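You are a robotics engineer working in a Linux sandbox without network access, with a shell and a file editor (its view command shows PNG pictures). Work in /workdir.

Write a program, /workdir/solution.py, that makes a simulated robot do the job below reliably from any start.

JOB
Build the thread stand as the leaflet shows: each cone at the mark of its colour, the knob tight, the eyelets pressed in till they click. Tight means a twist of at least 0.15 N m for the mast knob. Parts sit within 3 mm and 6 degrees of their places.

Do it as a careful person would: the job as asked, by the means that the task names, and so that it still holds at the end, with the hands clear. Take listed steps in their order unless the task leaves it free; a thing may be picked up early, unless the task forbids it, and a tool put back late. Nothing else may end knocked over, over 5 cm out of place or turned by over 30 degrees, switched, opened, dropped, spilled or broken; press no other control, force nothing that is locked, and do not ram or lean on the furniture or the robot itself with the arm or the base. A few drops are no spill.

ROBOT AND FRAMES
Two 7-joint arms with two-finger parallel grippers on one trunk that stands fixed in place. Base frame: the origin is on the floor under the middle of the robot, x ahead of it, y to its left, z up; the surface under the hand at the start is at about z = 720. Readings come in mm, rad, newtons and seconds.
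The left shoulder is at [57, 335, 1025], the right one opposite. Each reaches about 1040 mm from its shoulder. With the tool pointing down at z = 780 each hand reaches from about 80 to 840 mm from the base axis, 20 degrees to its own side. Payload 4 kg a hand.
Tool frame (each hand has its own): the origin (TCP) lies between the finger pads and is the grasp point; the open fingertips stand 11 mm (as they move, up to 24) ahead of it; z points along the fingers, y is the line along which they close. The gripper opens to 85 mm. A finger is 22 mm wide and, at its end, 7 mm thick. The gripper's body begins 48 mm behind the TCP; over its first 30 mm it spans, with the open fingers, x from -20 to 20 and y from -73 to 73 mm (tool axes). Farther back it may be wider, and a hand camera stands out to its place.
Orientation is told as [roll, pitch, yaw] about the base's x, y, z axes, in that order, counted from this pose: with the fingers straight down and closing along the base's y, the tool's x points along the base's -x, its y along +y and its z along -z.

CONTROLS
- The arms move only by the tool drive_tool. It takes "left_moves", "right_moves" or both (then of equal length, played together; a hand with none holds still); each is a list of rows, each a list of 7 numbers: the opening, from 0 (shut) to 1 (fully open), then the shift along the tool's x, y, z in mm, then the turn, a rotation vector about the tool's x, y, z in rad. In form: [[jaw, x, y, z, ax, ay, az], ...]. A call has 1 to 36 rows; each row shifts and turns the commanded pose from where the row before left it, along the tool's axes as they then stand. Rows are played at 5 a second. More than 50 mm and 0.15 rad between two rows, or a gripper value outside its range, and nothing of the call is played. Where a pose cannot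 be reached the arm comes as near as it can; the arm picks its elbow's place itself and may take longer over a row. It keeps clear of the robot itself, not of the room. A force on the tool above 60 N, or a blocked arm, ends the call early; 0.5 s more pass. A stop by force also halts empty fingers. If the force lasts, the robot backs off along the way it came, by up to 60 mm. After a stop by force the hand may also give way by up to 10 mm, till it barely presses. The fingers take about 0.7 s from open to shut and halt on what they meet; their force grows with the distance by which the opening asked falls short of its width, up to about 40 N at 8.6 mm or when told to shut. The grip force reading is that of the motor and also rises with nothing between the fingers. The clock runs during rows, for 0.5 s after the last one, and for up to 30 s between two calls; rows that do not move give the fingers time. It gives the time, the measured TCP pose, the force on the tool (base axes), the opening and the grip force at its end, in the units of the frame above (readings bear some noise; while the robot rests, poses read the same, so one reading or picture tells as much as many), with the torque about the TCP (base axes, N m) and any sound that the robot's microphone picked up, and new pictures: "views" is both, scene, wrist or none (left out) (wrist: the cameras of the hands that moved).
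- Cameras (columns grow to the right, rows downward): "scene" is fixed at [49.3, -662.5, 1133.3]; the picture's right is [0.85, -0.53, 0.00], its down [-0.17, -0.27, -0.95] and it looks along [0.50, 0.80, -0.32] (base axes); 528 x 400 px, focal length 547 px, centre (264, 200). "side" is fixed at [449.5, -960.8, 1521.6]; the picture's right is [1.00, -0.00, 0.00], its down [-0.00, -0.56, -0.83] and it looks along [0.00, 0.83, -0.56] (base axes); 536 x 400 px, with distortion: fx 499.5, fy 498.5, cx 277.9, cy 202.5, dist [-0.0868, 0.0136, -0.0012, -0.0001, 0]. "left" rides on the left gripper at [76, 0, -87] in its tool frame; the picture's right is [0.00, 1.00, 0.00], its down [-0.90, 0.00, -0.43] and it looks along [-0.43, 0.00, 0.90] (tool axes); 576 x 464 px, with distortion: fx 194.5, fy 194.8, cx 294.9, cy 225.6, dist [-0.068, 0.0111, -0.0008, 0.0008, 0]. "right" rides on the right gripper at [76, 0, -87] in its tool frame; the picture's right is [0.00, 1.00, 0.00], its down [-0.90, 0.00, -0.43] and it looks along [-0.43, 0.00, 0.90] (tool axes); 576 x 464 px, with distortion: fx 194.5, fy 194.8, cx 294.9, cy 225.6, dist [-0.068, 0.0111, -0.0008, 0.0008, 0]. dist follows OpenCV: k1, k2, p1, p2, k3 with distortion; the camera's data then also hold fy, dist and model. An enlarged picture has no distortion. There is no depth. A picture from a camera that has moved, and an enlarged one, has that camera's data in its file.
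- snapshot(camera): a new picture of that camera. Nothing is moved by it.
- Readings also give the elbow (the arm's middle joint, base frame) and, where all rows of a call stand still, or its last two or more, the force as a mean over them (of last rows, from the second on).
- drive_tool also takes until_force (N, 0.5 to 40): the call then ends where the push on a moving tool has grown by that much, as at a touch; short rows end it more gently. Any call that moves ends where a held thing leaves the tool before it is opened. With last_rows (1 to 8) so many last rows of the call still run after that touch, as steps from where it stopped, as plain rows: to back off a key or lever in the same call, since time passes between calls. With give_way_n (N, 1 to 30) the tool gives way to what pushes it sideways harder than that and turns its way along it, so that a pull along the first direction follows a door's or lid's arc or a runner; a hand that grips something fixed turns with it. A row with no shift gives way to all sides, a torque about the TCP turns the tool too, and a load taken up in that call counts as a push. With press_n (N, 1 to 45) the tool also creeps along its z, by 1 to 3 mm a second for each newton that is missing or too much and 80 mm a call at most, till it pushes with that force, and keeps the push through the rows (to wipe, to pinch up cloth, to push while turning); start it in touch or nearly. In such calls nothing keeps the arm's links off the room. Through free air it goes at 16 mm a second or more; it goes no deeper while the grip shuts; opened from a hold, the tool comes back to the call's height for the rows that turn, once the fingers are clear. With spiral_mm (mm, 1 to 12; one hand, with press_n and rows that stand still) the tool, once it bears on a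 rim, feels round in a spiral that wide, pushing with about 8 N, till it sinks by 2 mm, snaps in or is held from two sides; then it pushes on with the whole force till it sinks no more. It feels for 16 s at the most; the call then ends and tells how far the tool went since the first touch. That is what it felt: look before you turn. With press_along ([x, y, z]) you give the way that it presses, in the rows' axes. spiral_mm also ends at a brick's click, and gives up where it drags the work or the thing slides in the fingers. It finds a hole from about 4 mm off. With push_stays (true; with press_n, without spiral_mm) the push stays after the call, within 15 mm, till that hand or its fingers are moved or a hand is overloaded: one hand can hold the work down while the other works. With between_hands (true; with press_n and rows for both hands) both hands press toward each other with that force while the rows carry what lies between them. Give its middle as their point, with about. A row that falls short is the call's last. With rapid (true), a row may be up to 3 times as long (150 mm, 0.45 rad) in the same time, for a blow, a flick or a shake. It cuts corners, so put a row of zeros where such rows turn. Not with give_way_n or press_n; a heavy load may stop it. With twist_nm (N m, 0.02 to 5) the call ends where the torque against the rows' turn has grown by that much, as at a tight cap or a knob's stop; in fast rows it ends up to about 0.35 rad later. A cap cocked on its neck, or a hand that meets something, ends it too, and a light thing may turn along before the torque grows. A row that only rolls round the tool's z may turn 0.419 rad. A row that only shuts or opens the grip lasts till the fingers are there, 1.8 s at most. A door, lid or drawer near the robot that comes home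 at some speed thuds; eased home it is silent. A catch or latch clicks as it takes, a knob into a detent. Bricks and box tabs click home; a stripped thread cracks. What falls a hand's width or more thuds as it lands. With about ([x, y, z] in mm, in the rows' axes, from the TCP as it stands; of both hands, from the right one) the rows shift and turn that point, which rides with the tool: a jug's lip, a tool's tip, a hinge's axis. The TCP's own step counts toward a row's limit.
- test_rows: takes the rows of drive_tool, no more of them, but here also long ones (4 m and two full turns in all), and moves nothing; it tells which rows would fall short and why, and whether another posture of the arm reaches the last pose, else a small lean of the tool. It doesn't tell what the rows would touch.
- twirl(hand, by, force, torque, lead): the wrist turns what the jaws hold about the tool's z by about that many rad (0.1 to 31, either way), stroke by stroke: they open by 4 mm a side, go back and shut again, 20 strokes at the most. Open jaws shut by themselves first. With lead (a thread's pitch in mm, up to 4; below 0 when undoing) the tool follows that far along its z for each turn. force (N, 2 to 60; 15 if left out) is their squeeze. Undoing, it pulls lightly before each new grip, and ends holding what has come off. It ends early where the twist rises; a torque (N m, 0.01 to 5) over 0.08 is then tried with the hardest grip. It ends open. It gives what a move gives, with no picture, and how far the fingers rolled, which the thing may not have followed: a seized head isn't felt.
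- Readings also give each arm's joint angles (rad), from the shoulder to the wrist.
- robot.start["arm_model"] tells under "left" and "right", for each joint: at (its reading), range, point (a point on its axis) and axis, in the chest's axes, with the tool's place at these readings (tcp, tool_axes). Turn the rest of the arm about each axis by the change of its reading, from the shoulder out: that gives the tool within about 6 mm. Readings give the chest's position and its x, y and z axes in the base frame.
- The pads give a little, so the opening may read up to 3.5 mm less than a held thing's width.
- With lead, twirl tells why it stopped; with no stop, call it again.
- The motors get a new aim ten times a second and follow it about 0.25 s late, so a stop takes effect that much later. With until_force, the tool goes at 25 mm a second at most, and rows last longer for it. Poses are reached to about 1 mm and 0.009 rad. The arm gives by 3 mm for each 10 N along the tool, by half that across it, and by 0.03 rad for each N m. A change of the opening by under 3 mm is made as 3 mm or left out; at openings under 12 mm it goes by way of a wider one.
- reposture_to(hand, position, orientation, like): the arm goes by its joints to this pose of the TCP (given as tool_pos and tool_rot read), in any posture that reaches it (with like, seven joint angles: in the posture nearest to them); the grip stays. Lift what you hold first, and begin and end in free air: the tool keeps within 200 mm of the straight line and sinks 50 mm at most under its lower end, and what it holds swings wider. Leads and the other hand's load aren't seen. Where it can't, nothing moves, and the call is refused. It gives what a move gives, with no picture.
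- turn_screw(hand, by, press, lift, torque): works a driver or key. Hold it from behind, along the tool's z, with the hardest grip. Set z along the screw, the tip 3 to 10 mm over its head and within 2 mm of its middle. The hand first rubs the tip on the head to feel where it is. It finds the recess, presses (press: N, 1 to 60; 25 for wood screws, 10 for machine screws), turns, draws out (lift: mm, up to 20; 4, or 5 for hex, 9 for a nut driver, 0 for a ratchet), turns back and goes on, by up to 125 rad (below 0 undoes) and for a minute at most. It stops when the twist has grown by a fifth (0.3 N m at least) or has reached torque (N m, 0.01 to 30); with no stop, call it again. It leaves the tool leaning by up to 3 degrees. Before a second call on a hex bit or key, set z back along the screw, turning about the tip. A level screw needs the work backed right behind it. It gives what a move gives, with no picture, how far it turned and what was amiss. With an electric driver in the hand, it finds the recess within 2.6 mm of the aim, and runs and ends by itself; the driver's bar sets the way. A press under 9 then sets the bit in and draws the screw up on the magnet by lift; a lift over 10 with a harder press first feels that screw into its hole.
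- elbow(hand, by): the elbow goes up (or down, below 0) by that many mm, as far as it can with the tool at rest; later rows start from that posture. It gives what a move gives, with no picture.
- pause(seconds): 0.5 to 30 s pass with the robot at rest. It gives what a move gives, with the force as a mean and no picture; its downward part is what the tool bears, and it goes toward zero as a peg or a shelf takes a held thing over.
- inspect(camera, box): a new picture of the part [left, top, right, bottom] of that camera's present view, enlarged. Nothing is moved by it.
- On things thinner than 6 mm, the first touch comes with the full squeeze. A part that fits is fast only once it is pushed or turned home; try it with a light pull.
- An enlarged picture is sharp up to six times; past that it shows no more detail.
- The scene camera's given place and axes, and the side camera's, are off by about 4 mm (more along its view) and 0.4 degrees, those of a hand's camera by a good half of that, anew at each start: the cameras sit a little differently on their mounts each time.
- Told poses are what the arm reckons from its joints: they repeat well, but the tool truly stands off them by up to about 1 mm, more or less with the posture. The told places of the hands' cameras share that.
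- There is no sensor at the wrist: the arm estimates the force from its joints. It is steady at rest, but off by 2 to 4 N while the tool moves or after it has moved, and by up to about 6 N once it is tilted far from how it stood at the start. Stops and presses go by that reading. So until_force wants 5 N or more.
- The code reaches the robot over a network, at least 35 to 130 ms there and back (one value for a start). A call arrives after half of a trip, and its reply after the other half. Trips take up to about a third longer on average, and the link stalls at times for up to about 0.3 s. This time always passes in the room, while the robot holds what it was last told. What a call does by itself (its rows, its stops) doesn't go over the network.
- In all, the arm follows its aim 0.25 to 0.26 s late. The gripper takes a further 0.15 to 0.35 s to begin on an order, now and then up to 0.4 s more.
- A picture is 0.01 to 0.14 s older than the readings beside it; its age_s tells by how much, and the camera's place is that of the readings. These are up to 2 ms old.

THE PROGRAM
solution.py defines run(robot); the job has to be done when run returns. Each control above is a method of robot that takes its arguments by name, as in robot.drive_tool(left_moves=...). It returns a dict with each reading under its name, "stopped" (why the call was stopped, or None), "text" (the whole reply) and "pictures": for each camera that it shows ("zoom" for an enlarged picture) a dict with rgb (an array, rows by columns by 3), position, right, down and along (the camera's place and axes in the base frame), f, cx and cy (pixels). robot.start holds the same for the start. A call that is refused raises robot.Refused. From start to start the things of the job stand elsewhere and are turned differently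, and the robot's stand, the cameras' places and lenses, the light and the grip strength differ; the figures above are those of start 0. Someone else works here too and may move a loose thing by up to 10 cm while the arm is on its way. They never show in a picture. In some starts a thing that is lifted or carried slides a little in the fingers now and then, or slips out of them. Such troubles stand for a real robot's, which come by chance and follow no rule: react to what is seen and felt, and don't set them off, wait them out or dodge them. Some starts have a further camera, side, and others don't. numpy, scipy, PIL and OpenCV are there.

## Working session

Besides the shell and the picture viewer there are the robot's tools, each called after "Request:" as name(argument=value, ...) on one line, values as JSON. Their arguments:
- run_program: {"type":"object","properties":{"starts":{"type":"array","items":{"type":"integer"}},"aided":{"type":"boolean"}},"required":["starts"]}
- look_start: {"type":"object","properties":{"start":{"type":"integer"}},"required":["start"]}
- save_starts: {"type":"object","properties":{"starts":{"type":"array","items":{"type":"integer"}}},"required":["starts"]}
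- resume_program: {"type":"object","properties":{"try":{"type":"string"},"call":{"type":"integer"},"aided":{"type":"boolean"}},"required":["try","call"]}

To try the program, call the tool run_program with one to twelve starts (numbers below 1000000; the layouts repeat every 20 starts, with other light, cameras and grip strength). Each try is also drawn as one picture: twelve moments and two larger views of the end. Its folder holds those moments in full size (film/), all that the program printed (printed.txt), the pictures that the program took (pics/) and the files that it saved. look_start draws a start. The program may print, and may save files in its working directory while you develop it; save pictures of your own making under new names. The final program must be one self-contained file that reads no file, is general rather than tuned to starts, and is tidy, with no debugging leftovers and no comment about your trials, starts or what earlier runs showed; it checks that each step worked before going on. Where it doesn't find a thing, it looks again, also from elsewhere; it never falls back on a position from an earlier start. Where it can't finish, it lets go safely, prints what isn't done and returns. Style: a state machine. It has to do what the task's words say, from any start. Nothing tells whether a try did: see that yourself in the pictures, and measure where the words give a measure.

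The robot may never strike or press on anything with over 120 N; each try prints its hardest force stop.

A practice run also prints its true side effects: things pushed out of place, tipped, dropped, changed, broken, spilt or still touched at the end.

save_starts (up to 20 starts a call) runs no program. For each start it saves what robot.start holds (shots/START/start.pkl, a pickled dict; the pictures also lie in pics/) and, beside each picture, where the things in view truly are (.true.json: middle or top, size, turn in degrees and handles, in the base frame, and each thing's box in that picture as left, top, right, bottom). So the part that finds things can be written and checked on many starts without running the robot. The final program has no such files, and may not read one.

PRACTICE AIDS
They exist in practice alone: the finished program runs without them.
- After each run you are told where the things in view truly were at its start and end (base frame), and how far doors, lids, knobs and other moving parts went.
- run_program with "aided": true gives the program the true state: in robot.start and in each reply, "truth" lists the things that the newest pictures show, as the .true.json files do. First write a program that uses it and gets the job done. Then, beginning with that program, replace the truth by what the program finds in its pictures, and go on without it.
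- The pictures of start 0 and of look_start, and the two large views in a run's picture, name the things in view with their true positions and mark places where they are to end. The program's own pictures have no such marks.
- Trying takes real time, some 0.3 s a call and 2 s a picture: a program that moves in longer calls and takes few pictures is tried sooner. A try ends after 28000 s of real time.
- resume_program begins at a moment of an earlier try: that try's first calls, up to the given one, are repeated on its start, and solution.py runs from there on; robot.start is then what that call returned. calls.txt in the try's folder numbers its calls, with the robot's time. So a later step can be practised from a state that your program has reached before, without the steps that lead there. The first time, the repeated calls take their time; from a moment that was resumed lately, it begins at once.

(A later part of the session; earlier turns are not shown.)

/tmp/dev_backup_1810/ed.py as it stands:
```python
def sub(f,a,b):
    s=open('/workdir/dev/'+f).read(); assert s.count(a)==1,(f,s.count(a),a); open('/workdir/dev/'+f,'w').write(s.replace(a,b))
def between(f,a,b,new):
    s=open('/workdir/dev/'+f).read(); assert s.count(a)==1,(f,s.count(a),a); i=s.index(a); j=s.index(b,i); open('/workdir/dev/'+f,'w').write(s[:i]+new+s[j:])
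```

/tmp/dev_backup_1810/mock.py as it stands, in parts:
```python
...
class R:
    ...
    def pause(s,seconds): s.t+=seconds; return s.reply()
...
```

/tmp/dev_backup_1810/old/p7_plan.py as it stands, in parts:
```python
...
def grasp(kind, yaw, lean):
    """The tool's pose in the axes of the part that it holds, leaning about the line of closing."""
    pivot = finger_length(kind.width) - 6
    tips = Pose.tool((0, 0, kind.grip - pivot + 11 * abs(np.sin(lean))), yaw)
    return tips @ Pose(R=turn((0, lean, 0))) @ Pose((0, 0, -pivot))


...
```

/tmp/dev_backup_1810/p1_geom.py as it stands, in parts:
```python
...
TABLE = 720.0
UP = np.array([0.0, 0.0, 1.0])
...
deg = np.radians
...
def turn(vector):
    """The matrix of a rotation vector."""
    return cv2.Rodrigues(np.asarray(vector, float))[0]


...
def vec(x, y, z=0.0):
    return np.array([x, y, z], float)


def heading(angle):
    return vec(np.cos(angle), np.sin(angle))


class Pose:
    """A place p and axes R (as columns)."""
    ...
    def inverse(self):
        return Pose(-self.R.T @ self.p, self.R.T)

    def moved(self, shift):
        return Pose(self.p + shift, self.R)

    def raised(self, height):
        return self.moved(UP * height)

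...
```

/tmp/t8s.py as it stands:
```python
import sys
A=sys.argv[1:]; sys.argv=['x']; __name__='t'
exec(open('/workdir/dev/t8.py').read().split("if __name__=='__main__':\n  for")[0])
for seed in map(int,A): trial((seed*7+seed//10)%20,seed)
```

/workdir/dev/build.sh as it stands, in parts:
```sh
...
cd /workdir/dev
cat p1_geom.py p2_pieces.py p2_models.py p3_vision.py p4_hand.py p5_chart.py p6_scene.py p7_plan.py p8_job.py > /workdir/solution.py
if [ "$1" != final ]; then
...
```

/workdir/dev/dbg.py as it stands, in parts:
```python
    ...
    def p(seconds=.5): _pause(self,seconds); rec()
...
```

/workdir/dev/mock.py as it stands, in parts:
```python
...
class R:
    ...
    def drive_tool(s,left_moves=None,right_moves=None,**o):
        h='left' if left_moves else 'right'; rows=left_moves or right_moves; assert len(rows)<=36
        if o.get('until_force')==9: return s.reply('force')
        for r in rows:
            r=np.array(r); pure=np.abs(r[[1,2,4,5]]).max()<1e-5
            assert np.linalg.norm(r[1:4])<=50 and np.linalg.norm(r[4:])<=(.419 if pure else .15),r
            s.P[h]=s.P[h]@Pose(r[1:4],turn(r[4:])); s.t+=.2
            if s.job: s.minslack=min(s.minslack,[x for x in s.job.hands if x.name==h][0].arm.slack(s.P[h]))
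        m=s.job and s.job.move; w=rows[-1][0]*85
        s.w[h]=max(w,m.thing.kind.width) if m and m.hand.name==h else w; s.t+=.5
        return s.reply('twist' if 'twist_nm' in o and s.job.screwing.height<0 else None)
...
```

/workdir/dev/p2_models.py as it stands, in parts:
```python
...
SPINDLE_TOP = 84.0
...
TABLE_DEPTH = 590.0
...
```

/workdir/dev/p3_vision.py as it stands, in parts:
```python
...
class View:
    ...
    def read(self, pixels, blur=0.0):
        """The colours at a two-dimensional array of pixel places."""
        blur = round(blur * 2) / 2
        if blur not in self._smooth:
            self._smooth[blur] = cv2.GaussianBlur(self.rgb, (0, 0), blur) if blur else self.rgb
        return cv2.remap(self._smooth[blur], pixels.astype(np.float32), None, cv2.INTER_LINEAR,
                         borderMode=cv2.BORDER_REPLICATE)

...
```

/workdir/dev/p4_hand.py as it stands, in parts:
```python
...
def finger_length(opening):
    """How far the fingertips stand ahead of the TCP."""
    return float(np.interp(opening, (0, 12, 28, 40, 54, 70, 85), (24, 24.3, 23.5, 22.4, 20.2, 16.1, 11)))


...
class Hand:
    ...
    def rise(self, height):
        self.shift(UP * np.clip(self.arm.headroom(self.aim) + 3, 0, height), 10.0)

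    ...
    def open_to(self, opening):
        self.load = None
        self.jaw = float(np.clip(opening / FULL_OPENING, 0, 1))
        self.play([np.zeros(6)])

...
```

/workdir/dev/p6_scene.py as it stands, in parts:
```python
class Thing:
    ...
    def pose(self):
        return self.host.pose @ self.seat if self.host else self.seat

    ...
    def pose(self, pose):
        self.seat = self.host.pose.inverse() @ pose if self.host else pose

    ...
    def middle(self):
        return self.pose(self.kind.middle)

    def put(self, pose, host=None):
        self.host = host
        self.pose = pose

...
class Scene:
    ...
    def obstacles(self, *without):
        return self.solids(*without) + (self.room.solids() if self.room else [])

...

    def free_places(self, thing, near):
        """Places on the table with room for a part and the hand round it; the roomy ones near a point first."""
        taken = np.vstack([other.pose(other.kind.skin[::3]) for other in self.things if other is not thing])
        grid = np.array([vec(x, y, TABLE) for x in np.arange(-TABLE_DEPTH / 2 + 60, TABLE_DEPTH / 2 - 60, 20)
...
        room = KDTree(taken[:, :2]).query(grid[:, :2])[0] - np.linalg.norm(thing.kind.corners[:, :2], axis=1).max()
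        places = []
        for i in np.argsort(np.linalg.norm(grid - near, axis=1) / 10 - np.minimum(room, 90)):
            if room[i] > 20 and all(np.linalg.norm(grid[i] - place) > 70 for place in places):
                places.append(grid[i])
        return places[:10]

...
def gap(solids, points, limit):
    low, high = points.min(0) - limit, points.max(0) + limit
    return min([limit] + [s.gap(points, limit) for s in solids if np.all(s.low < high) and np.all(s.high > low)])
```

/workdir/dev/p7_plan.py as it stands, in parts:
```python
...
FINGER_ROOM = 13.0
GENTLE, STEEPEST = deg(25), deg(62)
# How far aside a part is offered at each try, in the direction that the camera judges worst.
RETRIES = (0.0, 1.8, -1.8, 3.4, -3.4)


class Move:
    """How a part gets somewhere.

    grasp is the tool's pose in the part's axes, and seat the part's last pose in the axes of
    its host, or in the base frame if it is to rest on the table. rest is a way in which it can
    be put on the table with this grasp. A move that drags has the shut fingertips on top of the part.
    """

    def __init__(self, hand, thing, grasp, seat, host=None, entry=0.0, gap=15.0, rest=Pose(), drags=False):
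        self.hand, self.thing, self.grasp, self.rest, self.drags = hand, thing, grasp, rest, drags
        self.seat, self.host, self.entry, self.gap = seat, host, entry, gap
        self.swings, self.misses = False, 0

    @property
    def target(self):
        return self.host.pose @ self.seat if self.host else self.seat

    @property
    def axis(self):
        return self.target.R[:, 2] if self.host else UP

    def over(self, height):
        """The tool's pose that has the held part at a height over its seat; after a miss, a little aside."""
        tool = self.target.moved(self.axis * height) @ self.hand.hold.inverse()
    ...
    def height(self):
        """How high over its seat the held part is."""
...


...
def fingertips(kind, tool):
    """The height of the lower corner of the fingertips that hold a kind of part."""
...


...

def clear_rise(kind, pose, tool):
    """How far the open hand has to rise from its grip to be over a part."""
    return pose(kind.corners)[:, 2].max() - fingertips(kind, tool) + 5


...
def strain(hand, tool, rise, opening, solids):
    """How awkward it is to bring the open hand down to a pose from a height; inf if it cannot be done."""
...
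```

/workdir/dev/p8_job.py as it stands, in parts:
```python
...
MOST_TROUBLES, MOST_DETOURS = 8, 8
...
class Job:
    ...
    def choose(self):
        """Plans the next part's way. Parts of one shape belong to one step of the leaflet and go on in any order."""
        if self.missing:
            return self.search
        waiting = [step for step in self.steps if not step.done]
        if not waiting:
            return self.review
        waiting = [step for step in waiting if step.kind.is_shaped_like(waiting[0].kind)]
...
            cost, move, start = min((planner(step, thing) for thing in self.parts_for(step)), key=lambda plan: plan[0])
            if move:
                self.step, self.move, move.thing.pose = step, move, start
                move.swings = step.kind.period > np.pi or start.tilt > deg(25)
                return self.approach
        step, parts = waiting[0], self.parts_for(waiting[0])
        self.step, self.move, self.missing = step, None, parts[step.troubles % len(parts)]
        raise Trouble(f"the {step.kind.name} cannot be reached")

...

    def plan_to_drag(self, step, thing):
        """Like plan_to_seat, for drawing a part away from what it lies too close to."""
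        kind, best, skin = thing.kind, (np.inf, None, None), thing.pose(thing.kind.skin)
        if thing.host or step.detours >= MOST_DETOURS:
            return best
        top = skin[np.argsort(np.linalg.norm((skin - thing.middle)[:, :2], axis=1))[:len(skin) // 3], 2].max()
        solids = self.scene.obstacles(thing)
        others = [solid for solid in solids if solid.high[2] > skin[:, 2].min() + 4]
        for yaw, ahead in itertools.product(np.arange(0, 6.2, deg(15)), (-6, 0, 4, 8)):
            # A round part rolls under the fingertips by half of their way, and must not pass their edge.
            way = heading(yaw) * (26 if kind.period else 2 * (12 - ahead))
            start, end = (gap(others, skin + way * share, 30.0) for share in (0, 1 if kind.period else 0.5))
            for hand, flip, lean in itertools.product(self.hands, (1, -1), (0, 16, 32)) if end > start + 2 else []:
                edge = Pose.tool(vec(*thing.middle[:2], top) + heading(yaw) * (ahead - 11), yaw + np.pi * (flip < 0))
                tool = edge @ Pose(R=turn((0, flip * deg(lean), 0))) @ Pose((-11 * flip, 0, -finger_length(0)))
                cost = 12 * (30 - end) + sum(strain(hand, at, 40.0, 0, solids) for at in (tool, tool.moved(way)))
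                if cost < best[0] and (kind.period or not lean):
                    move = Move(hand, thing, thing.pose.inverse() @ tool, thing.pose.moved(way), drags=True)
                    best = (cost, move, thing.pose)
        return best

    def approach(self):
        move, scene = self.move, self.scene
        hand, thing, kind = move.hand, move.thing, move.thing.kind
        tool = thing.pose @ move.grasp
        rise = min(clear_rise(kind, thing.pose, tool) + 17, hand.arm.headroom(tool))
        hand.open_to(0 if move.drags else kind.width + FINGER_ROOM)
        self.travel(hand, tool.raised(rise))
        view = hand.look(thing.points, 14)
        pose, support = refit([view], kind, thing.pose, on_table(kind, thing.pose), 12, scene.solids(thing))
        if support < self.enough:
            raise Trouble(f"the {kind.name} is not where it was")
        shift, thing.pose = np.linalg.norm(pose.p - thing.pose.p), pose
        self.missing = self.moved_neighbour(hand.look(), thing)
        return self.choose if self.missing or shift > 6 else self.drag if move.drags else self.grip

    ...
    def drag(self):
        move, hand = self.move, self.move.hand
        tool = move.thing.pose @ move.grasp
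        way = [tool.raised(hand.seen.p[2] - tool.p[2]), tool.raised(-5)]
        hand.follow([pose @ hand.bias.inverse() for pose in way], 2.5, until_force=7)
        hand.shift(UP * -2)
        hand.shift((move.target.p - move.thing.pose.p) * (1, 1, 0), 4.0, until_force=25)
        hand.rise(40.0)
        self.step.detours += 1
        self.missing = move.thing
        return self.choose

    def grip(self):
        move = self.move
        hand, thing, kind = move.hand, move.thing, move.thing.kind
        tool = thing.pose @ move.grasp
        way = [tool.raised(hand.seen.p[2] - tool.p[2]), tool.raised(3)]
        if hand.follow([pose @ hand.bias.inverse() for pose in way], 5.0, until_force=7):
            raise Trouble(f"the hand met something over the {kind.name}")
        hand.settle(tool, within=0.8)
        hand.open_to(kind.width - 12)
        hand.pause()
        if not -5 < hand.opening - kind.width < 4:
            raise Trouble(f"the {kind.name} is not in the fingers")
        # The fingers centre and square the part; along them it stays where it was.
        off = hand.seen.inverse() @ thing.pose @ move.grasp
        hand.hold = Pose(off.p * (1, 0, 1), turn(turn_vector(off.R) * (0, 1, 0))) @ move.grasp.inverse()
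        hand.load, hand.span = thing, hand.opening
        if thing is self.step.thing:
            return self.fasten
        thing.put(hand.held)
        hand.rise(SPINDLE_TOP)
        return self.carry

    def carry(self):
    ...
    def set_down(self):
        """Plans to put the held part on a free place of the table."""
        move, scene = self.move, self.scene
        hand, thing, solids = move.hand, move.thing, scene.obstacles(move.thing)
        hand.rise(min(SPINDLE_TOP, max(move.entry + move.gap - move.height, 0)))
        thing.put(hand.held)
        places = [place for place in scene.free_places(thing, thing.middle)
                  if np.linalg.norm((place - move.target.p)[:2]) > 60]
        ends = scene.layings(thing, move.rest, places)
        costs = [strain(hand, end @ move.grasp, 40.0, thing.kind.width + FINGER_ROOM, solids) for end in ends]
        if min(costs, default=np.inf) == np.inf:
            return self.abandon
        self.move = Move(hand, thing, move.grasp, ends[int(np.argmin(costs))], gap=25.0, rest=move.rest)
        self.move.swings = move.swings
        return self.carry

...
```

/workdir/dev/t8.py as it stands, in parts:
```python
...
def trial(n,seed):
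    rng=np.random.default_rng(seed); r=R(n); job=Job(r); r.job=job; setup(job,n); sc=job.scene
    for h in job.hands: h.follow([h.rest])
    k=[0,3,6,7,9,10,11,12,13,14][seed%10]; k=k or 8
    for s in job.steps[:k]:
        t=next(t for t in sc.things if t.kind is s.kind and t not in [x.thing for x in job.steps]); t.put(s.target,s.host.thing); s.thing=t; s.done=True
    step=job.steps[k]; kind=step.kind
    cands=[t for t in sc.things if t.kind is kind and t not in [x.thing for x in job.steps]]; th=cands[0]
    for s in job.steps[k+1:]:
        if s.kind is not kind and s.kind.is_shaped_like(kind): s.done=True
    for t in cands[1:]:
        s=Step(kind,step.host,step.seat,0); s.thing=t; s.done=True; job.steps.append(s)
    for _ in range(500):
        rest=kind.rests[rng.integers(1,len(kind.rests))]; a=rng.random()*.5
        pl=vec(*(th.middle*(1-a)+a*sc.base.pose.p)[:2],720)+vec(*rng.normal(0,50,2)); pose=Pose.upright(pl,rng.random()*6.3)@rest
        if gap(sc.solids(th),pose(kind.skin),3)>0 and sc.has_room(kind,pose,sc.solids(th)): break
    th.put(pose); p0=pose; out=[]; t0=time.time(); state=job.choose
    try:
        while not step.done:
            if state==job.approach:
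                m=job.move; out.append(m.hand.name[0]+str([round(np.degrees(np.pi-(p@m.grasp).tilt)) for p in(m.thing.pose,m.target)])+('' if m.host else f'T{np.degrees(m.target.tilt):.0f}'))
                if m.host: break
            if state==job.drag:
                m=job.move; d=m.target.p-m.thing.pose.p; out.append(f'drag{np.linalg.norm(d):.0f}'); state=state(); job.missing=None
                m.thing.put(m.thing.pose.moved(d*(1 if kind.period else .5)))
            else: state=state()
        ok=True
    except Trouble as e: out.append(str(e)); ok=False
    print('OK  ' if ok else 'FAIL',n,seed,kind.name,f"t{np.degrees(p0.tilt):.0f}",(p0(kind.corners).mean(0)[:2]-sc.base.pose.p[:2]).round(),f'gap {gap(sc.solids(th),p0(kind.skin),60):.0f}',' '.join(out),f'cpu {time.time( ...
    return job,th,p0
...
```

View /tmp/m.png

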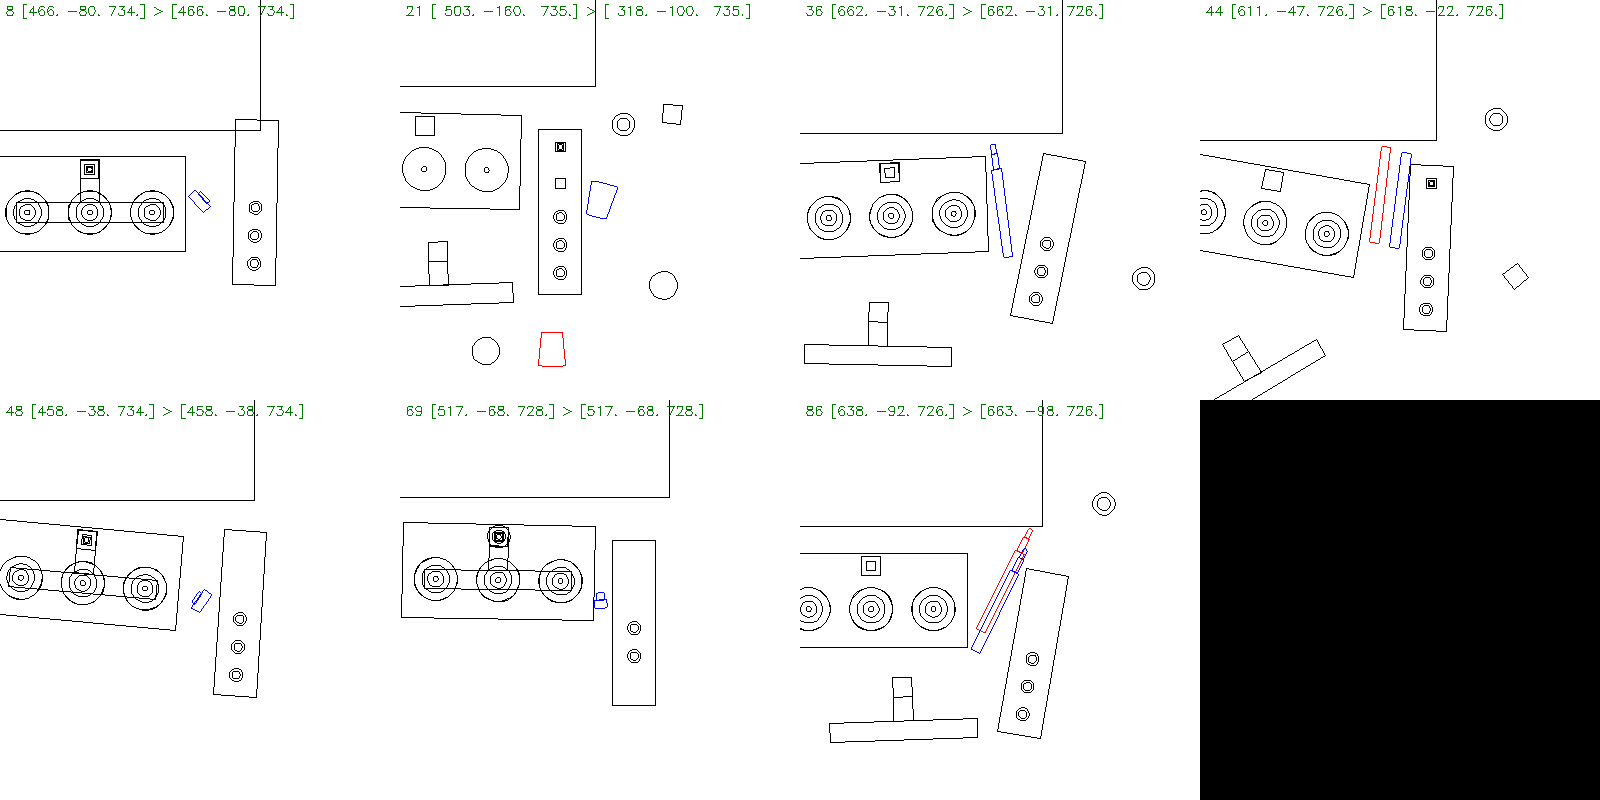

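```bash
cd /workdir/dev; python3 - <<'EOF'
exec(open('ed.py').read())
between('p7_plan.py','class Move:','    @property\n    def target','''class Move:
    """How a part gets somewhere.

    grasp is the tool's pose in the part's axes, and seat the part's last pose in the axes of
    its host, or in the base frame if it is to rest on the table. rest is a way in which it can
    be put on the table with this grasp. A rough move only frees a part from a tight place; its
    span is what the fingers then have between them, 0 if they are shut and drag it.
    """

    def __init__(self, hand, thing, grasp, seat, host=None, entry=0.0, gap=15.0, rest=Pose(), span=None):
        self.hand, self.thing, self.grasp, self.rest = hand, thing, grasp, rest
        self.seat, self.host, self.entry, self.gap = seat, host, entry, gap
        self.rough, self.span = span is not None, thing.kind.width if span is None else span
        self.swings, self.misses = False, 0

''')
sub('p7_plan.py','''def clear_rise(kind, pose, tool):''','''def holds_on(thing):
    """Level tool poses all round the middle of a resting part and, if it is long, round places near its ends."""
    kind = thing.kind
    reach = max(kind.height / 2 - 14, 0) * (abs(thing.pose.R[2, 2]) < 0.7)
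    return [Pose.tool(thing.pose(kind.middle + UP * along), yaw)
            for along in {0, reach, -reach} for yaw in np.arange(0, 6.2, deg(15))]


def leaning(level, lean, span):
    """The tool's pose that leans from a level one and has the lower edge of its fingertips at that height."""
    return level.raised(11 * abs(np.sin(lean))) @ Pose(R=turn((0, lean, 0))) @ Pose((0, 0, -finger_length(span)))


def clear_rise(kind, pose, tool):''')
between('p8_job.py','    def plan_to_drag','    def approach','''    def plan_to_pinch(self, step, thing):
        """Like plan_to_seat, for lifting a part out of a tight place in whatever way the fingers get round it."""
        best, skin, solids = (np.inf, None, None), thing.pose(thing.kind.skin), self.scene.obstacles()
        rest = thing.pose.moved(-vec(*thing.middle[:2], skin[:, 2].min()))
        for level in holds_on(thing) if step.detours < MOST_DETOURS and thing is not step.thing else []:
            x, y, z = level.inverse()(skin).T
            y, z = y[np.abs(x) < 14], z[np.abs(x) < 14]
            for hand, lean, depth in itertools.product(self.hands, LEANS, (0.9, 0.55) if np.ptp(y) < 62 else ()):
                tips = level @ Pose((0, (y.min() + y.max()) / 2, z.min() + min(depth * np.ptp(z), 40)))
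                tool = leaning(tips, lean, np.ptp(y))
                cost = strain(hand, tool, 60.0, np.ptp(y) + FINGER_ROOM, solids) + 3 * np.ptp(y) - 400 * depth
                if cost < best[0]:
                    move = Move(hand, thing, thing.pose.inverse() @ tool, thing.pose, rest=rest, span=np.ptp(y))
                    best = (cost, move, thing.pose)
        return best

    def plan_to_drag(self, step, thing):
        """Like plan_to_seat, for drawing a part that cannot roll into the open with the shut fingertips."""
        best, skin, solids = (np.inf, None, None), thing.pose(thing.kind.skin), self.scene.obstacles(thing)
        if thing.host or not thing.kind.period or step.detours >= MOST_DETOURS:
            return best
        ways, room = self.scene.free_ways(thing), self.scene.room_round(thing)
        for level, hand, lean in itertools.product(holds_on(thing), self.hands, LEANS):
            top = skin[np.linalg.norm((skin - level.p)[:, :2], axis=1) < 14, 2].max()
            tool = leaning(level.raised(top - level.p[2]) @ Pose((-8 * np.sign(lean), 0, 0)), lean, 0)
            first = strain(hand, tool, 40.0, 0, solids)
            gains = np.minimum(room(level.p + ways), 70) - room(level.p) - np.linalg.norm(ways, axis=1) / 20
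            for k in np.argsort(-gains)[:4]:
                if gains[k] > 3 and first - 10 * gains[k] < best[0]:
                    cost = max(strain(hand, tool.moved(ways[k] * share), 40.0, 0, solids) for share in (0, 0.3, 0.6, 1))
                    if cost - 10 * gains[k] < best[0]:
                        move = Move(hand, thing, thing.pose.inverse() @ tool, thing.pose.moved(ways[k]), span=0)
                        best = (cost - 10 * gains[k], move, thing.pose)
        return best

''')
sub('p7_plan.py','''GENTLE, STEEPEST = deg(25), deg(62)
''','''GENTLE, STEEPEST = deg(25), deg(62)
LEANS = deg([0, -18, 18, -36, 36])
''')
sub('p8_job.py','''        for planner, step in itertools.product((self.plan_to_seat, self.plan_to_table, self.plan_to_drag), waiting):
''','''        planners = (self.plan_to_seat, self.plan_to_table, self.plan_to_pinch, self.plan_to_drag)
        for planner, step in itertools.product(planners, waiting):
''')
sub('p8_job.py','''        hand.open_to(0 if move.drags else kind.width + FINGER_ROOM)
''','''        hand.open_to(move.span + FINGER_ROOM if move.span else 0)
''')
sub('p8_job.py','''self.drag if move.drags else self.grip''','''self.grip if move.span else self.drag''')
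sub('p8_job.py','''        hand.open_to(kind.width - 12)
        hand.pause()
        if not -5 < hand.opening - kind.width < 4:
''','''        hand.open_to(0 if move.rough else kind.width - 12)
        hand.pause()
        if not (6 if move.rough else kind.width - 5) < hand.opening < move.span + 4:
''')
sub('p8_job.py','''        hand.rise(SPINDLE_TOP)
        return self.carry
''','''        hand.rise(SPINDLE_TOP)
        return self.set_down if move.rough else self.carry
''')
sub('p8_job.py','''            self.step.detours += 1
        hand.open_to(kind.width + FINGER_ROOM)
''','''            self.step.detours += 1
            self.missing = thing if move.rough else self.missing
        hand.open_to(move.span + FINGER_ROOM)
''')
sub('p8_job.py','''        costs = [strain(hand, end @ move.grasp, 40.0, thing.kind.width + FINGER_ROOM, solids) for end in ends]
''','''        costs = [strain(hand, end @ move.grasp, 40.0, move.span + FINGER_ROOM, solids) for end in ends]
''')
sub('p8_job.py','''        self.move = Move(hand, thing, move.grasp, ends[int(np.argmin(costs))], gap=25.0, rest=move.rest)
        self.move.swings = move.swings
''','''        move.seat, move.host, move.entry, move.gap, move.misses = ends[int(np.argmin(costs))], None, 0.0, 25.0, 0
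''')
between('p6_scene.py','    def free_places','        places = []','''    def room_round(self, thing):
        """A function that tells how far places are, seen from above, from all other things."""
        taken = KDTree(np.vstack([other.pose(other.kind.skin)[:, :2] for other in self.things if other is not thing]))
        return lambda places: taken.query(places[..., :2])[0]

    def free_ways(self, thing):
        """The shifts by which a part can slide without coming up against anything."""
        skin, ways = thing.pose(thing.kind.skin), [np.zeros(3)]
        others = [solid for solid in self.solids(thing) if solid.high[2] > skin[:, 2].min() + 4]
        least = gap(others, skin, 2.0) - 1
        for yaw in thing.pose.yaw + np.arange(0, 6.2, deg(15)):
            steps = (heading(yaw) * length for length in range(10, 150, 10))
            ways += itertools.takewhile(lambda way: gap(others, skin + way, 2.0) > least, steps)
        return np.array(ways)

    def free_places(self, thing, near):
        """Places on the table with room for a part and the hand round it; the roomy ones near a point first."""
        grid = np.array([vec(x, y, TABLE) for x in np.arange(-TABLE_DEPTH / 2 + 60, TABLE_DEPTH / 2 - 60, 20)
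                         for y in range(-300, 301, 20)]) + vec(self.room.pose.p[0], self.base.pose.p[1])
        room = self.room_round(thing)(grid) - np.linalg.norm(thing.kind.corners[:, :2], axis=1).max()
''')
sub('t8.py','''                m.thing.put(m.thing.pose.moved(d*(1 if kind.period else .5)))
            else: state=state()
''','''                m.thing.put(m.thing.pose.moved(d))
            else:
                if state==job.set_down: out.append(f'pinch{job.move.span:.0f}')
                state=state(); job.missing=None
''')
sub('mock.py',"max(w,m.thing.kind.width) if m","max(w,m.span) if m")
EOF
./build.sh final; (python3 /tmp/t8s.py 8 21 29 36 44 48 > /tmp/t8a.txt 2>&1 & python3 /tmp/t8s.py 54 58 69 74 86 90 99 > /tmp/t8b.txt 2>&1; wait); cat /tmp/t8a.txt /tmp/t8b.txt | cut -c1-220
```

```text
OK   16 8 knob t90 [  15. -138.] gap 4 l[18, 18]T90 pinch27 l[0, 0]T90 r[30, 60]T0 r[8, 7] cpu 12
OK   9 21 cone holder t96 [ -46. -219.] gap 6 r[18, 18]T96 pinch47 r[36, 60]T0 l[0, 0] cpu 13
OK   5 29 eyelet t90 [ -96. -156.] gap 2 r[36, 36]T90 pinch20 l[30, 60]T0 l[0, 0] cpu 16
OK   15 36 threaded mast t90 [  77. -129.] gap 7 r[0, 0]T90 pinch33 r[30, 60]T0 l[8, 8] cpu 5
OK   12 44 lower mast t90 [  40. -170.] gap 2 r[0, 0]T90 drag120 r[30, 60]T0 l[0, 0] cpu 7
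OK   0 48 knob t90 [ -22. -147.] gap 10 l[18, 18]T90 pinch29 l[0, 0]T90 r[30, 60]T0 l[0, 2] cpu 13
OK   3 54 lower mast t90 [-62. -47.] gap 6 r[36, 36]T90 pinch49 r[30, 60]T0 r[0, 0] cpu 7
OK   11 58 knob t90 [ 122. -233.] gap 5 r[18, 18]T90 pinch18 r[0, 0]T90 r[30, 60]T0 l[0, 2] cpu 9
FAIL 9 69 eyelet t90 [ -25. -128.] gap 1 the eyelet cannot be reached cpu 17
OK   5 74 lower mast t90 [ -12. -131.] gap 1 l[36, 36]T90 pinch14 l[30, 60]T0 l[0, 0] cpu 7
OK   10 86 threaded mast t90 [  63. -187.] gap 6 r[0, 0]T90 pinch13 r[30, 60]T0 l[8, 8] cpu 4
OK   19 90 blue cone t95 [-64. 132.] gap 5 l[0, 0]T95 pinch53 l[35, 60]T0 l[0, 0] cpu 6
OK   2 99 eyelet t90 [ -61. -107.] gap 6 r[18, 18]T90 pinch20 r[45, 45]T0 r[8, 8] cpu 16
```

```bash
cd /workdir/dev; ls; wc -l p*.py; cat build.sh
```

```text
build.sh
c1.py
c10.py
c2.py
c3.py
c4.py
c5.py
c6.py
c7.py
c8.py
c9.py
dbg.py
dj.py
e1.py
e2.py
e3.py
e4.py
ed.py
kin.py
lens2.pkl
lib0.py
lint.py
mock.py
off.py
old
ortho.py
p1_geom.py
p2_models.py
p2_pieces.py
p3_vision.py
p4_hand.py
p5_chart.py
p6_scene.py
p7_plan.py
p8_job.py
r.py
res.py
show.py
stats.py
sv.py
t1.py
t2.py
t3.py
t4.py
t5.py
t6.py
t7.py
t8.py
t9.py
tools.py
x1.py
x2.py
x3.py
x4.py
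x5.py
x6.py
   100 p1_geom.py
   140 p2_models.py
    93 p2_pieces.py
   212 p3_vision.py
   256 p4_hand.py
   118 p5_chart.py
   184 p6_scene.py
   229 p7_plan.py
   788 p8_job.py
  2120 total
#!/bin/bash
cd /workdir/dev
cat p1_geom.py p2_pieces.py p2_models.py p3_vision.py p4_hand.py p5_chart.py p6_scene.py p7_plan.py p8_job.py > /workdir/solution.py
if [ "$1" != final ]; then
  [ -n "$1" ] && cat "$@" >> /workdir/solution.py
  cat dbg.py >> /workdir/solution.py
fi
python3 -c "import ast;ast.parse(open('/workdir/solution.py').read())"; python3 -m pyflakes /workdir/solution.py 2>/dev/null | head
```

```bash
cd /workdir/dev; cat p1_geom.py p2_pieces.py p2_models.py
```

```text
"""Builds the thread stand: pads, holders, cones, masts, guide arm, knob and eyelets.

Lengths are in mm, angles in rad, forces in N; places are in the robot's base frame
unless a name says otherwise.
"""
import functools
import itertools

import cv2
import numpy as np
from scipy import ndimage
from scipy.spatial import ConvexHull, KDTree
from scipy.spatial.transform import Rotation

TABLE = 720.0
UP = np.array([0.0, 0.0, 1.0])
TOOL_DOWN = np.diag([-1.0, 1.0, -1.0])
SIDE = {"left": 1, "right": -1}
deg = np.radians


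class Trouble(Exception):
    """A step did not work; it may work when it is tried again."""


class Dropped(Trouble):
    """The part has left the fingers."""


# ---------------------------------------------------------------- poses

def turn(vector):
    """The matrix of a rotation vector."""
    return cv2.Rodrigues(np.asarray(vector, float))[0]


def turn_vector(matrix):
    return Rotation.from_matrix(matrix).as_rotvec()


def wrap(angle, period=2 * np.pi):
    return (angle + period / 2) % period - period / 2


def vec(x, y, z=0.0):
    return np.array([x, y, z], float)


def heading(angle):
    return vec(np.cos(angle), np.sin(angle))


class Pose:
    """A place p and axes R (as columns)."""

    def __init__(self, p=(0, 0, 0), R=None):
        self.p = np.array(p, float)
        self.R = np.eye(3) if R is None else np.array(R, float)

    @staticmethod
    def upright(p, yaw=0.0):
        return Pose(p, turn(UP * yaw))

    @staticmethod
    def tool(p, yaw):
        """A tool that points straight down."""
        return Pose(p, turn(UP * yaw) @ TOOL_DOWN)

    def __call__(self, points):
        return np.asarray(points, float) @ self.R.T + self.p

    def __matmul__(self, other):
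        return Pose(self(other.p), self.R @ other.R)

    def inverse(self):
        return Pose(-self.R.T @ self.p, self.R.T)

    def moved(self, shift):
        return Pose(self.p + shift, self.R)

    def raised(self, height):
        return self.moved(UP * height)

    def nudged(self, change):
        """Shifted by change[:3] and turned by change[3:], both in the outer axes."""
        return Pose(self.p + change[:3], turn(change[3:]) @ self.R)

    def distance(self, other):
        """How far apart two poses are, a turn counting as it moves a point 100 mm away."""
        return float(np.linalg.norm(self.p - other.p) + 100 * np.linalg.norm(turn_vector(self.R.T @ other.R)))

    @property
    def yaw(self):
        return float(np.arctan2(-self.R[0, 1], self.R[1, 1]))

    @property
    def tilt(self):
        """How far the z axis is from pointing up."""
        return float(np.arccos(np.clip(self.R[2, 2], -1, 1)))


# ---------------------------------------------------------------- convex shapes

# The way in which red, green and blue change at the edge of a patch of each colour.
SHADES = {None: (0, 0, 0), "metal": (0, 0, 0), "grey": (-0.5, -0.2, 0.4), "dark": (-0.33, -0.33, -0.33),
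          "hole": (-0.33, -0.33, -0.33), "white": (-0.1, 0.1, 0.7), "red": (0.6, -0.6, 0.0), "yellow": (0.3, 0.3, -0.6),
          "blue": (-0.6, 0.0, 0.6), "green": (-0.6, 0.6, 0.0)}


class Piece:
    """A convex piece of a model.

    Layers count upward. A flat piece shows only from above, and one of weight 0 is not looked for.
    """

    def __init__(self, corners, colour=None, layer=0, weight=1.0):
        self.corners = np.asarray(corners, float)
        self.foot, self.solid = self.corners[:, 2].min(), np.ptp(self.corners[:, 2]) > 1e-6
        self.colour, self.layer, self.weight = colour, layer, weight

    def covers(self, other, eye):
        """Whether the other piece's outline does not show where it lies against this one."""
        return self.solid and (self.layer - other.layer) * (eye[2] - max(self.foot, other.foot)) >= 0

    def planes(self):
        few = self.corners[::3] if len(self.corners) >= 96 else self.corners
        return np.unique(ConvexHull(few).equations.round(5), axis=0)

    def skin(self, spacing):
        """Points spread over the surface."""
        points = []
        for a, b, c in self.corners[ConvexHull(self.corners).simplices]:
            count = int(np.ceil(max(map(np.linalg.norm, (b - a, c - a, c - b))) / spacing))
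            u, v = np.array([(i, j) for i in range(count + 1) for j in range(count + 1 - i)]).T / count
            points.append(a + u[:, None] * (b - a) + v[:, None] * (c - a))
        points = np.vstack([self.corners, *points])
        return points[np.unique(np.round(points / spacing), axis=0, return_index=True)[1]]


class Solid:
    """A solid piece at its place in the room."""

    def __init__(self, piece, pose):
        self.corners = pose(piece.corners)
        self.low, self.high = self.corners.min(0), self.corners.max(0)
        self.normals = piece.planes[:, :3] @ pose.R.T
        self.offsets = piece.planes[:, 3] - self.normals @ pose.p

    def gap(self, points, limit):
        """About how far the nearest of the points is, up to a limit; below 0 if it is inside."""
        near = points[np.all((points > self.low - limit) & (points < self.high + limit), axis=1)]
        return min(limit, (near @ self.normals.T + self.offsets).max(1).min()) if len(near) else limit

    def hides(self, eye, points, margin=1.0):
        """Which of the points lie behind it."""
        rays = points - eye
        length = np.linalg.norm(rays, axis=1)
        rate = rays / length[:, None] @ self.normals.T
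        when = (margin - self.normals @ eye - self.offsets) / np.where(np.abs(rate) < 1e-9, 1e-9, rate)
        enter = np.where(rate < 0, when, 0).max(1, initial=0)
        leave = np.where(rate < 0, np.inf, when).min(1)
        return enter < np.minimum(leave, length - 2.5 * margin)


def solids_of(model, pose):
    return [Solid(piece, pose) for piece in model if piece.solid]


def circle(radius, z, x=0.0, y=0.0, count=48):
    angles = np.linspace(0, 2 * np.pi, count, endpoint=False)
    return np.column_stack([x + radius * np.cos(angles), y + radius * np.sin(angles), np.full(count, z)])


def oblong(depth, width, z, x=0.0, y=0.0, corner=0.0):
    signs = ((1, 1), (-1, 1), (-1, -1), (1, -1))
    return np.vstack([circle(corner, z, x + a * (depth / 2 - corner), y + b * (width / 2 - corner),
                             16 if corner else 1) for a, b in signs])


def drum(*rings, x=0.0, y=0.0):
    """A round solid from the radius and height of its rings."""
    return np.vstack([circle(radius, z, x, y) for radius, z in rings])


def post(*squares):
    """A square solid from the width and height of its sections."""
    return np.vstack([oblong(width, width, z) for width, z in squares])


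def block(depth, width, low, high, x=0.0, y=0.0):
    return np.vstack([oblong(depth, width, low, x, y), oblong(depth, width, high, x, y)])


# ---------------------------------------------------------------- the parts

PITCH = 78.0
PLATE = 14.0
SPINDLE_TOP = 84.0
SOCKET_X, SOCKET_TOP = 54.0, 54.0
PAD_HEIGHT = 8.6
ROWS = (-PITCH, 0.0, PITCH)
THREADS = ("yellow", "red", "blue")


class Kind:
    """A kind of part. Its model stands on z = 0 as it does in the finished stand.

    grip is the height of the TCP over the foot when it is held, width what the fingers then
    span, and period the turn after which it looks the same (0: it is round). A reversible
    part has two ends that are alike.
    """

    def __init__(self, name, model, grip=0.0, width=0.0, period=0.0, reversible=False, probes=None):
        self.name, self.model, self.probes = name, model, probes
        self.grip, self.width, self.period, self.reversible = grip, width, period, reversible
        self.corners = np.vstack([piece.corners for piece in model])
        self.height = self.corners[:, 2].max()
        self.middle = (self.corners.min(0) + self.corners.max(0)) / 2

    def is_shaped_like(self, other):
        return np.array_equal(self.corners, other.corners)

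    def skin(self):
        return np.vstack([piece.skin(7.0) for piece in self.model if piece.solid])

    def symmetries(self):
        """The poses, in its own axes, in which the part is the same."""
        spins = [Pose.upright((0, 0, 0), yaw) for yaw in np.arange(0, 2 * np.pi - 1e-6, self.period or deg(15))]
        flip = Pose(UP * self.height, turn((0, np.pi, 0)))
        return spins + [flip @ spin for spin in spins if self.reversible]

    def rests(self):
        """The poses in which it can lie on a level surface at the origin, the upright one first."""
        solid = [piece.corners for piece in self.model if piece.solid]
        centre = np.average([c.mean(0) for c in solid], axis=0, weights=[ConvexHull(c).volume for c in solid])
        outline = self.corners[:, ::2].round(3)
        outline = outline[ConvexHull(outline).vertices]
        poses = [Pose()]
        for a, b in zip(outline, np.roll(outline, -1, 0)):
            length, angle = np.linalg.norm(b - a), np.arctan2(*(b - a)[::-1])
            if length > 6 and 1 < (centre[::2] - a) @ (b - a) / length < length - 1 and abs(angle) > 0.1:
                lying = Pose(R=turn((0, angle, 0)))
                poses.append(lying.moved(-vec(lying(centre)[0], 0, lying(self.corners)[:, 2].min())))
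        return [pose for pose in poses if not (self.reversible and pose.tilt > 3)]

    def shaded(self):
        """The model in the hand's shade, where white and grey tell nothing."""
        return [Piece(piece.corners, None if piece.colour in ("white", "grey") else piece.colour,
                      piece.layer, piece.weight) for piece in self.model]


def base_kind(colours):
    """The base, about the foot of its middle spindle; x points to the socket."""
    model = [Piece(block(118, 240, 0, PLATE, 10.5), weight=0),
             Piece(block(24, 24, PLATE, SOCKET_TOP, SOCKET_X), layer=1, weight=0),
             Piece(oblong(24, 24, SOCKET_TOP, SOCKET_X), layer=2, weight=0.5)]
    for colour, y in zip(colours, ROWS):
        model += [Piece(oblong(12, 36, PLATE, -37, y, 2.5), colour, 1),
                  Piece(drum((3, PLATE), (3, SPINDLE_TOP - 2.5), (1.5, SPINDLE_TOP), y=y), layer=3, weight=0.5)]
    return Kind("base", model, period=2 * np.pi)


def guide_arm_kind(colours):
    """The guide arm, about the foot of its hub."""
    model = [Piece(block(24, 184, 0, 10, -SOCKET_X), "dark"), Piece(block(30, 24, 0, 10, -27), "dark"),
             Piece(post((24, 0), (24, 20)), "dark"), Piece(oblong(8.2, 8.2, 19), "hole", 1, 0.5)]
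    for colour, hole, dot in zip(colours, ROWS, (-60, -18, 60)):
        model += [Piece(circle(6, 10, -SOCKET_X, dot), colour, 1), Piece(circle(5, 9.5, -SOCKET_X, hole), "hole", 1, 0.5)]
    return Kind("guide arm", model, grip=26, width=24, period=2 * np.pi)


def cone_kind(colour):
    model = [Piece(drum((26.7, 2), (17.8, 97.5)), colour), Piece(drum((9.9, 97.5), (9.4, 108)), layer=1),
             Piece(circle(7.6, 108), "hole", 2), Piece(drum((26.7, 0), (26.7, 2)), layer=-1, weight=0)]
    return Kind(f"{colour} cone", model, grip=75, width=44)


PAD = Kind("pad", [Piece(drum((27, 0), (27, PAD_HEIGHT)), "grey"), Piece(circle(3.55, PAD_HEIGHT), "hole", 1)],
           grip=22.6, width=54, reversible=True)
HOLDER = Kind("cone holder", [Piece(drum((17.2, 0), (13.2, 40)), "white"), Piece(circle(3.45, 40), "hole", 1)],
              grip=38, width=31)
CONES = {colour: cone_kind(colour) for colour in THREADS}
LOWER_MAST = Kind("lower mast", [Piece(post((10, 0), (12, 1), (12, 119), (10, 120)), "metal"),
                                 Piece(oblong(11, 11, 119.5), layer=1, weight=0.5)],
                  grip=112, width=12, period=np.pi / 2, reversible=True)
COUPLER = Kind("coupler", [Piece(post((23, 0), (23, 64)), "dark"), Piece(oblong(14.4, 14.4, 64), layer=1, weight=0.5)],
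               grip=58, width=23, period=np.pi / 2, reversible=True)
UPPER_MAST = Kind("threaded mast", [Piece(post((10, 0), (12, 1), (12, 110)), "metal"),
                                    Piece(post((8, 110), (8, 129), (7, 129.5))),
                                    Piece(drum((2.8, 129.5), (2.8, 140.5), (2, 141.5)))],
                  grip=101, width=12, period=np.pi / 2)
KNOB = Kind("knob", [Piece(drum((13.9, 3.8), (13.9, 14.7)), "green"), Piece(circle(3.25, 14.7), "hole", 1),
                     Piece(drum((8, 0), (8, 3.8)), weight=0)], grip=26.5, width=27.5)
EYELET = Kind("eyelet", [Piece(drum((8, 9), (8, 17.5), (6.5, 19)), "white"),
                         Piece(drum((4, 0), (5, 1.5), (5, 9)), "white")], grip=35.5, width=16)
THREAD_PITCH = 1.0
THREAD_START = 5.7
# The guide arm in the base's axes, as its weight makes the mast lean.
SAGGING_ARM = Pose((SOCKET_X - 6.3, 0, 247.8), turn((0, deg(-3.5), 0)))

# The rack, about the foot of its first eyelet; x runs along it to the masts.
RACK_TOP = 32.0
RACK = Kind("rack", [Piece(block(206.5, 53.5, 0, RACK_TOP, 76.7), weight=0.3)], period=2 * np.pi)
RACK_PLACES = [(EYELET, vec(x, 0, RACK_TOP - 9)) for x in (0, 35, 70)]
RACK_PLACES += [(LOWER_MAST, vec(111.5, 0, 7)), (UPPER_MAST, vec(157.5, 0, 7))]


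def rack_with(places):
    """The rack as it looks with parts in it. Standing masts mirror the wood and have no colour."""
    parts = [Piece(piece.corners + place, piece.colour if kind is EYELET else None, piece.layer + 1, piece.weight)
             for kind, place in places for piece in kind.model if piece is not EYELET.model[1]]
    return Kind("rack", RACK.model + parts, period=2 * np.pi)


# The leaflet on its prop, about the middle of its foot.
LEAFLET = Kind("leaflet", [Piece([(x, y, z) for x, z in ((-2, 0), (150, 268), (190, 0)) for y in (-214, 214)])],
               period=2 * np.pi,
               probes=[("white", [(8, y, 15) for y in range(-200, 201, 25)], [(-9, y, 0) for y in range(-200, 201, 25)])]
               + [("white", [(x, side * 204, x * 1.75 + 2) for x in (5, 10, 15)],
                   [(x, side * 218, x * 1.75 + 2) for x in (0, 3, 6)]) for side in (1, -1)])

# The table with the wall behind it, about a point on its middle line.
TABLE_DEPTH = 590.0
ROOM = Kind("table", [Piece(block(100, 3000, 0, 1200, TABLE_DEPTH / 2 + 50)), Piece(block(TABLE_DEPTH, 3000, -40, 0))],
            period=2 * np.pi,
            probes=[("wood", *[[(side * (TABLE_DEPTH / 2 + out), y, 0) for y in range(-300, 301, 20)] for out in (-7, 7)])
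                    for side in (1, -1)])
```

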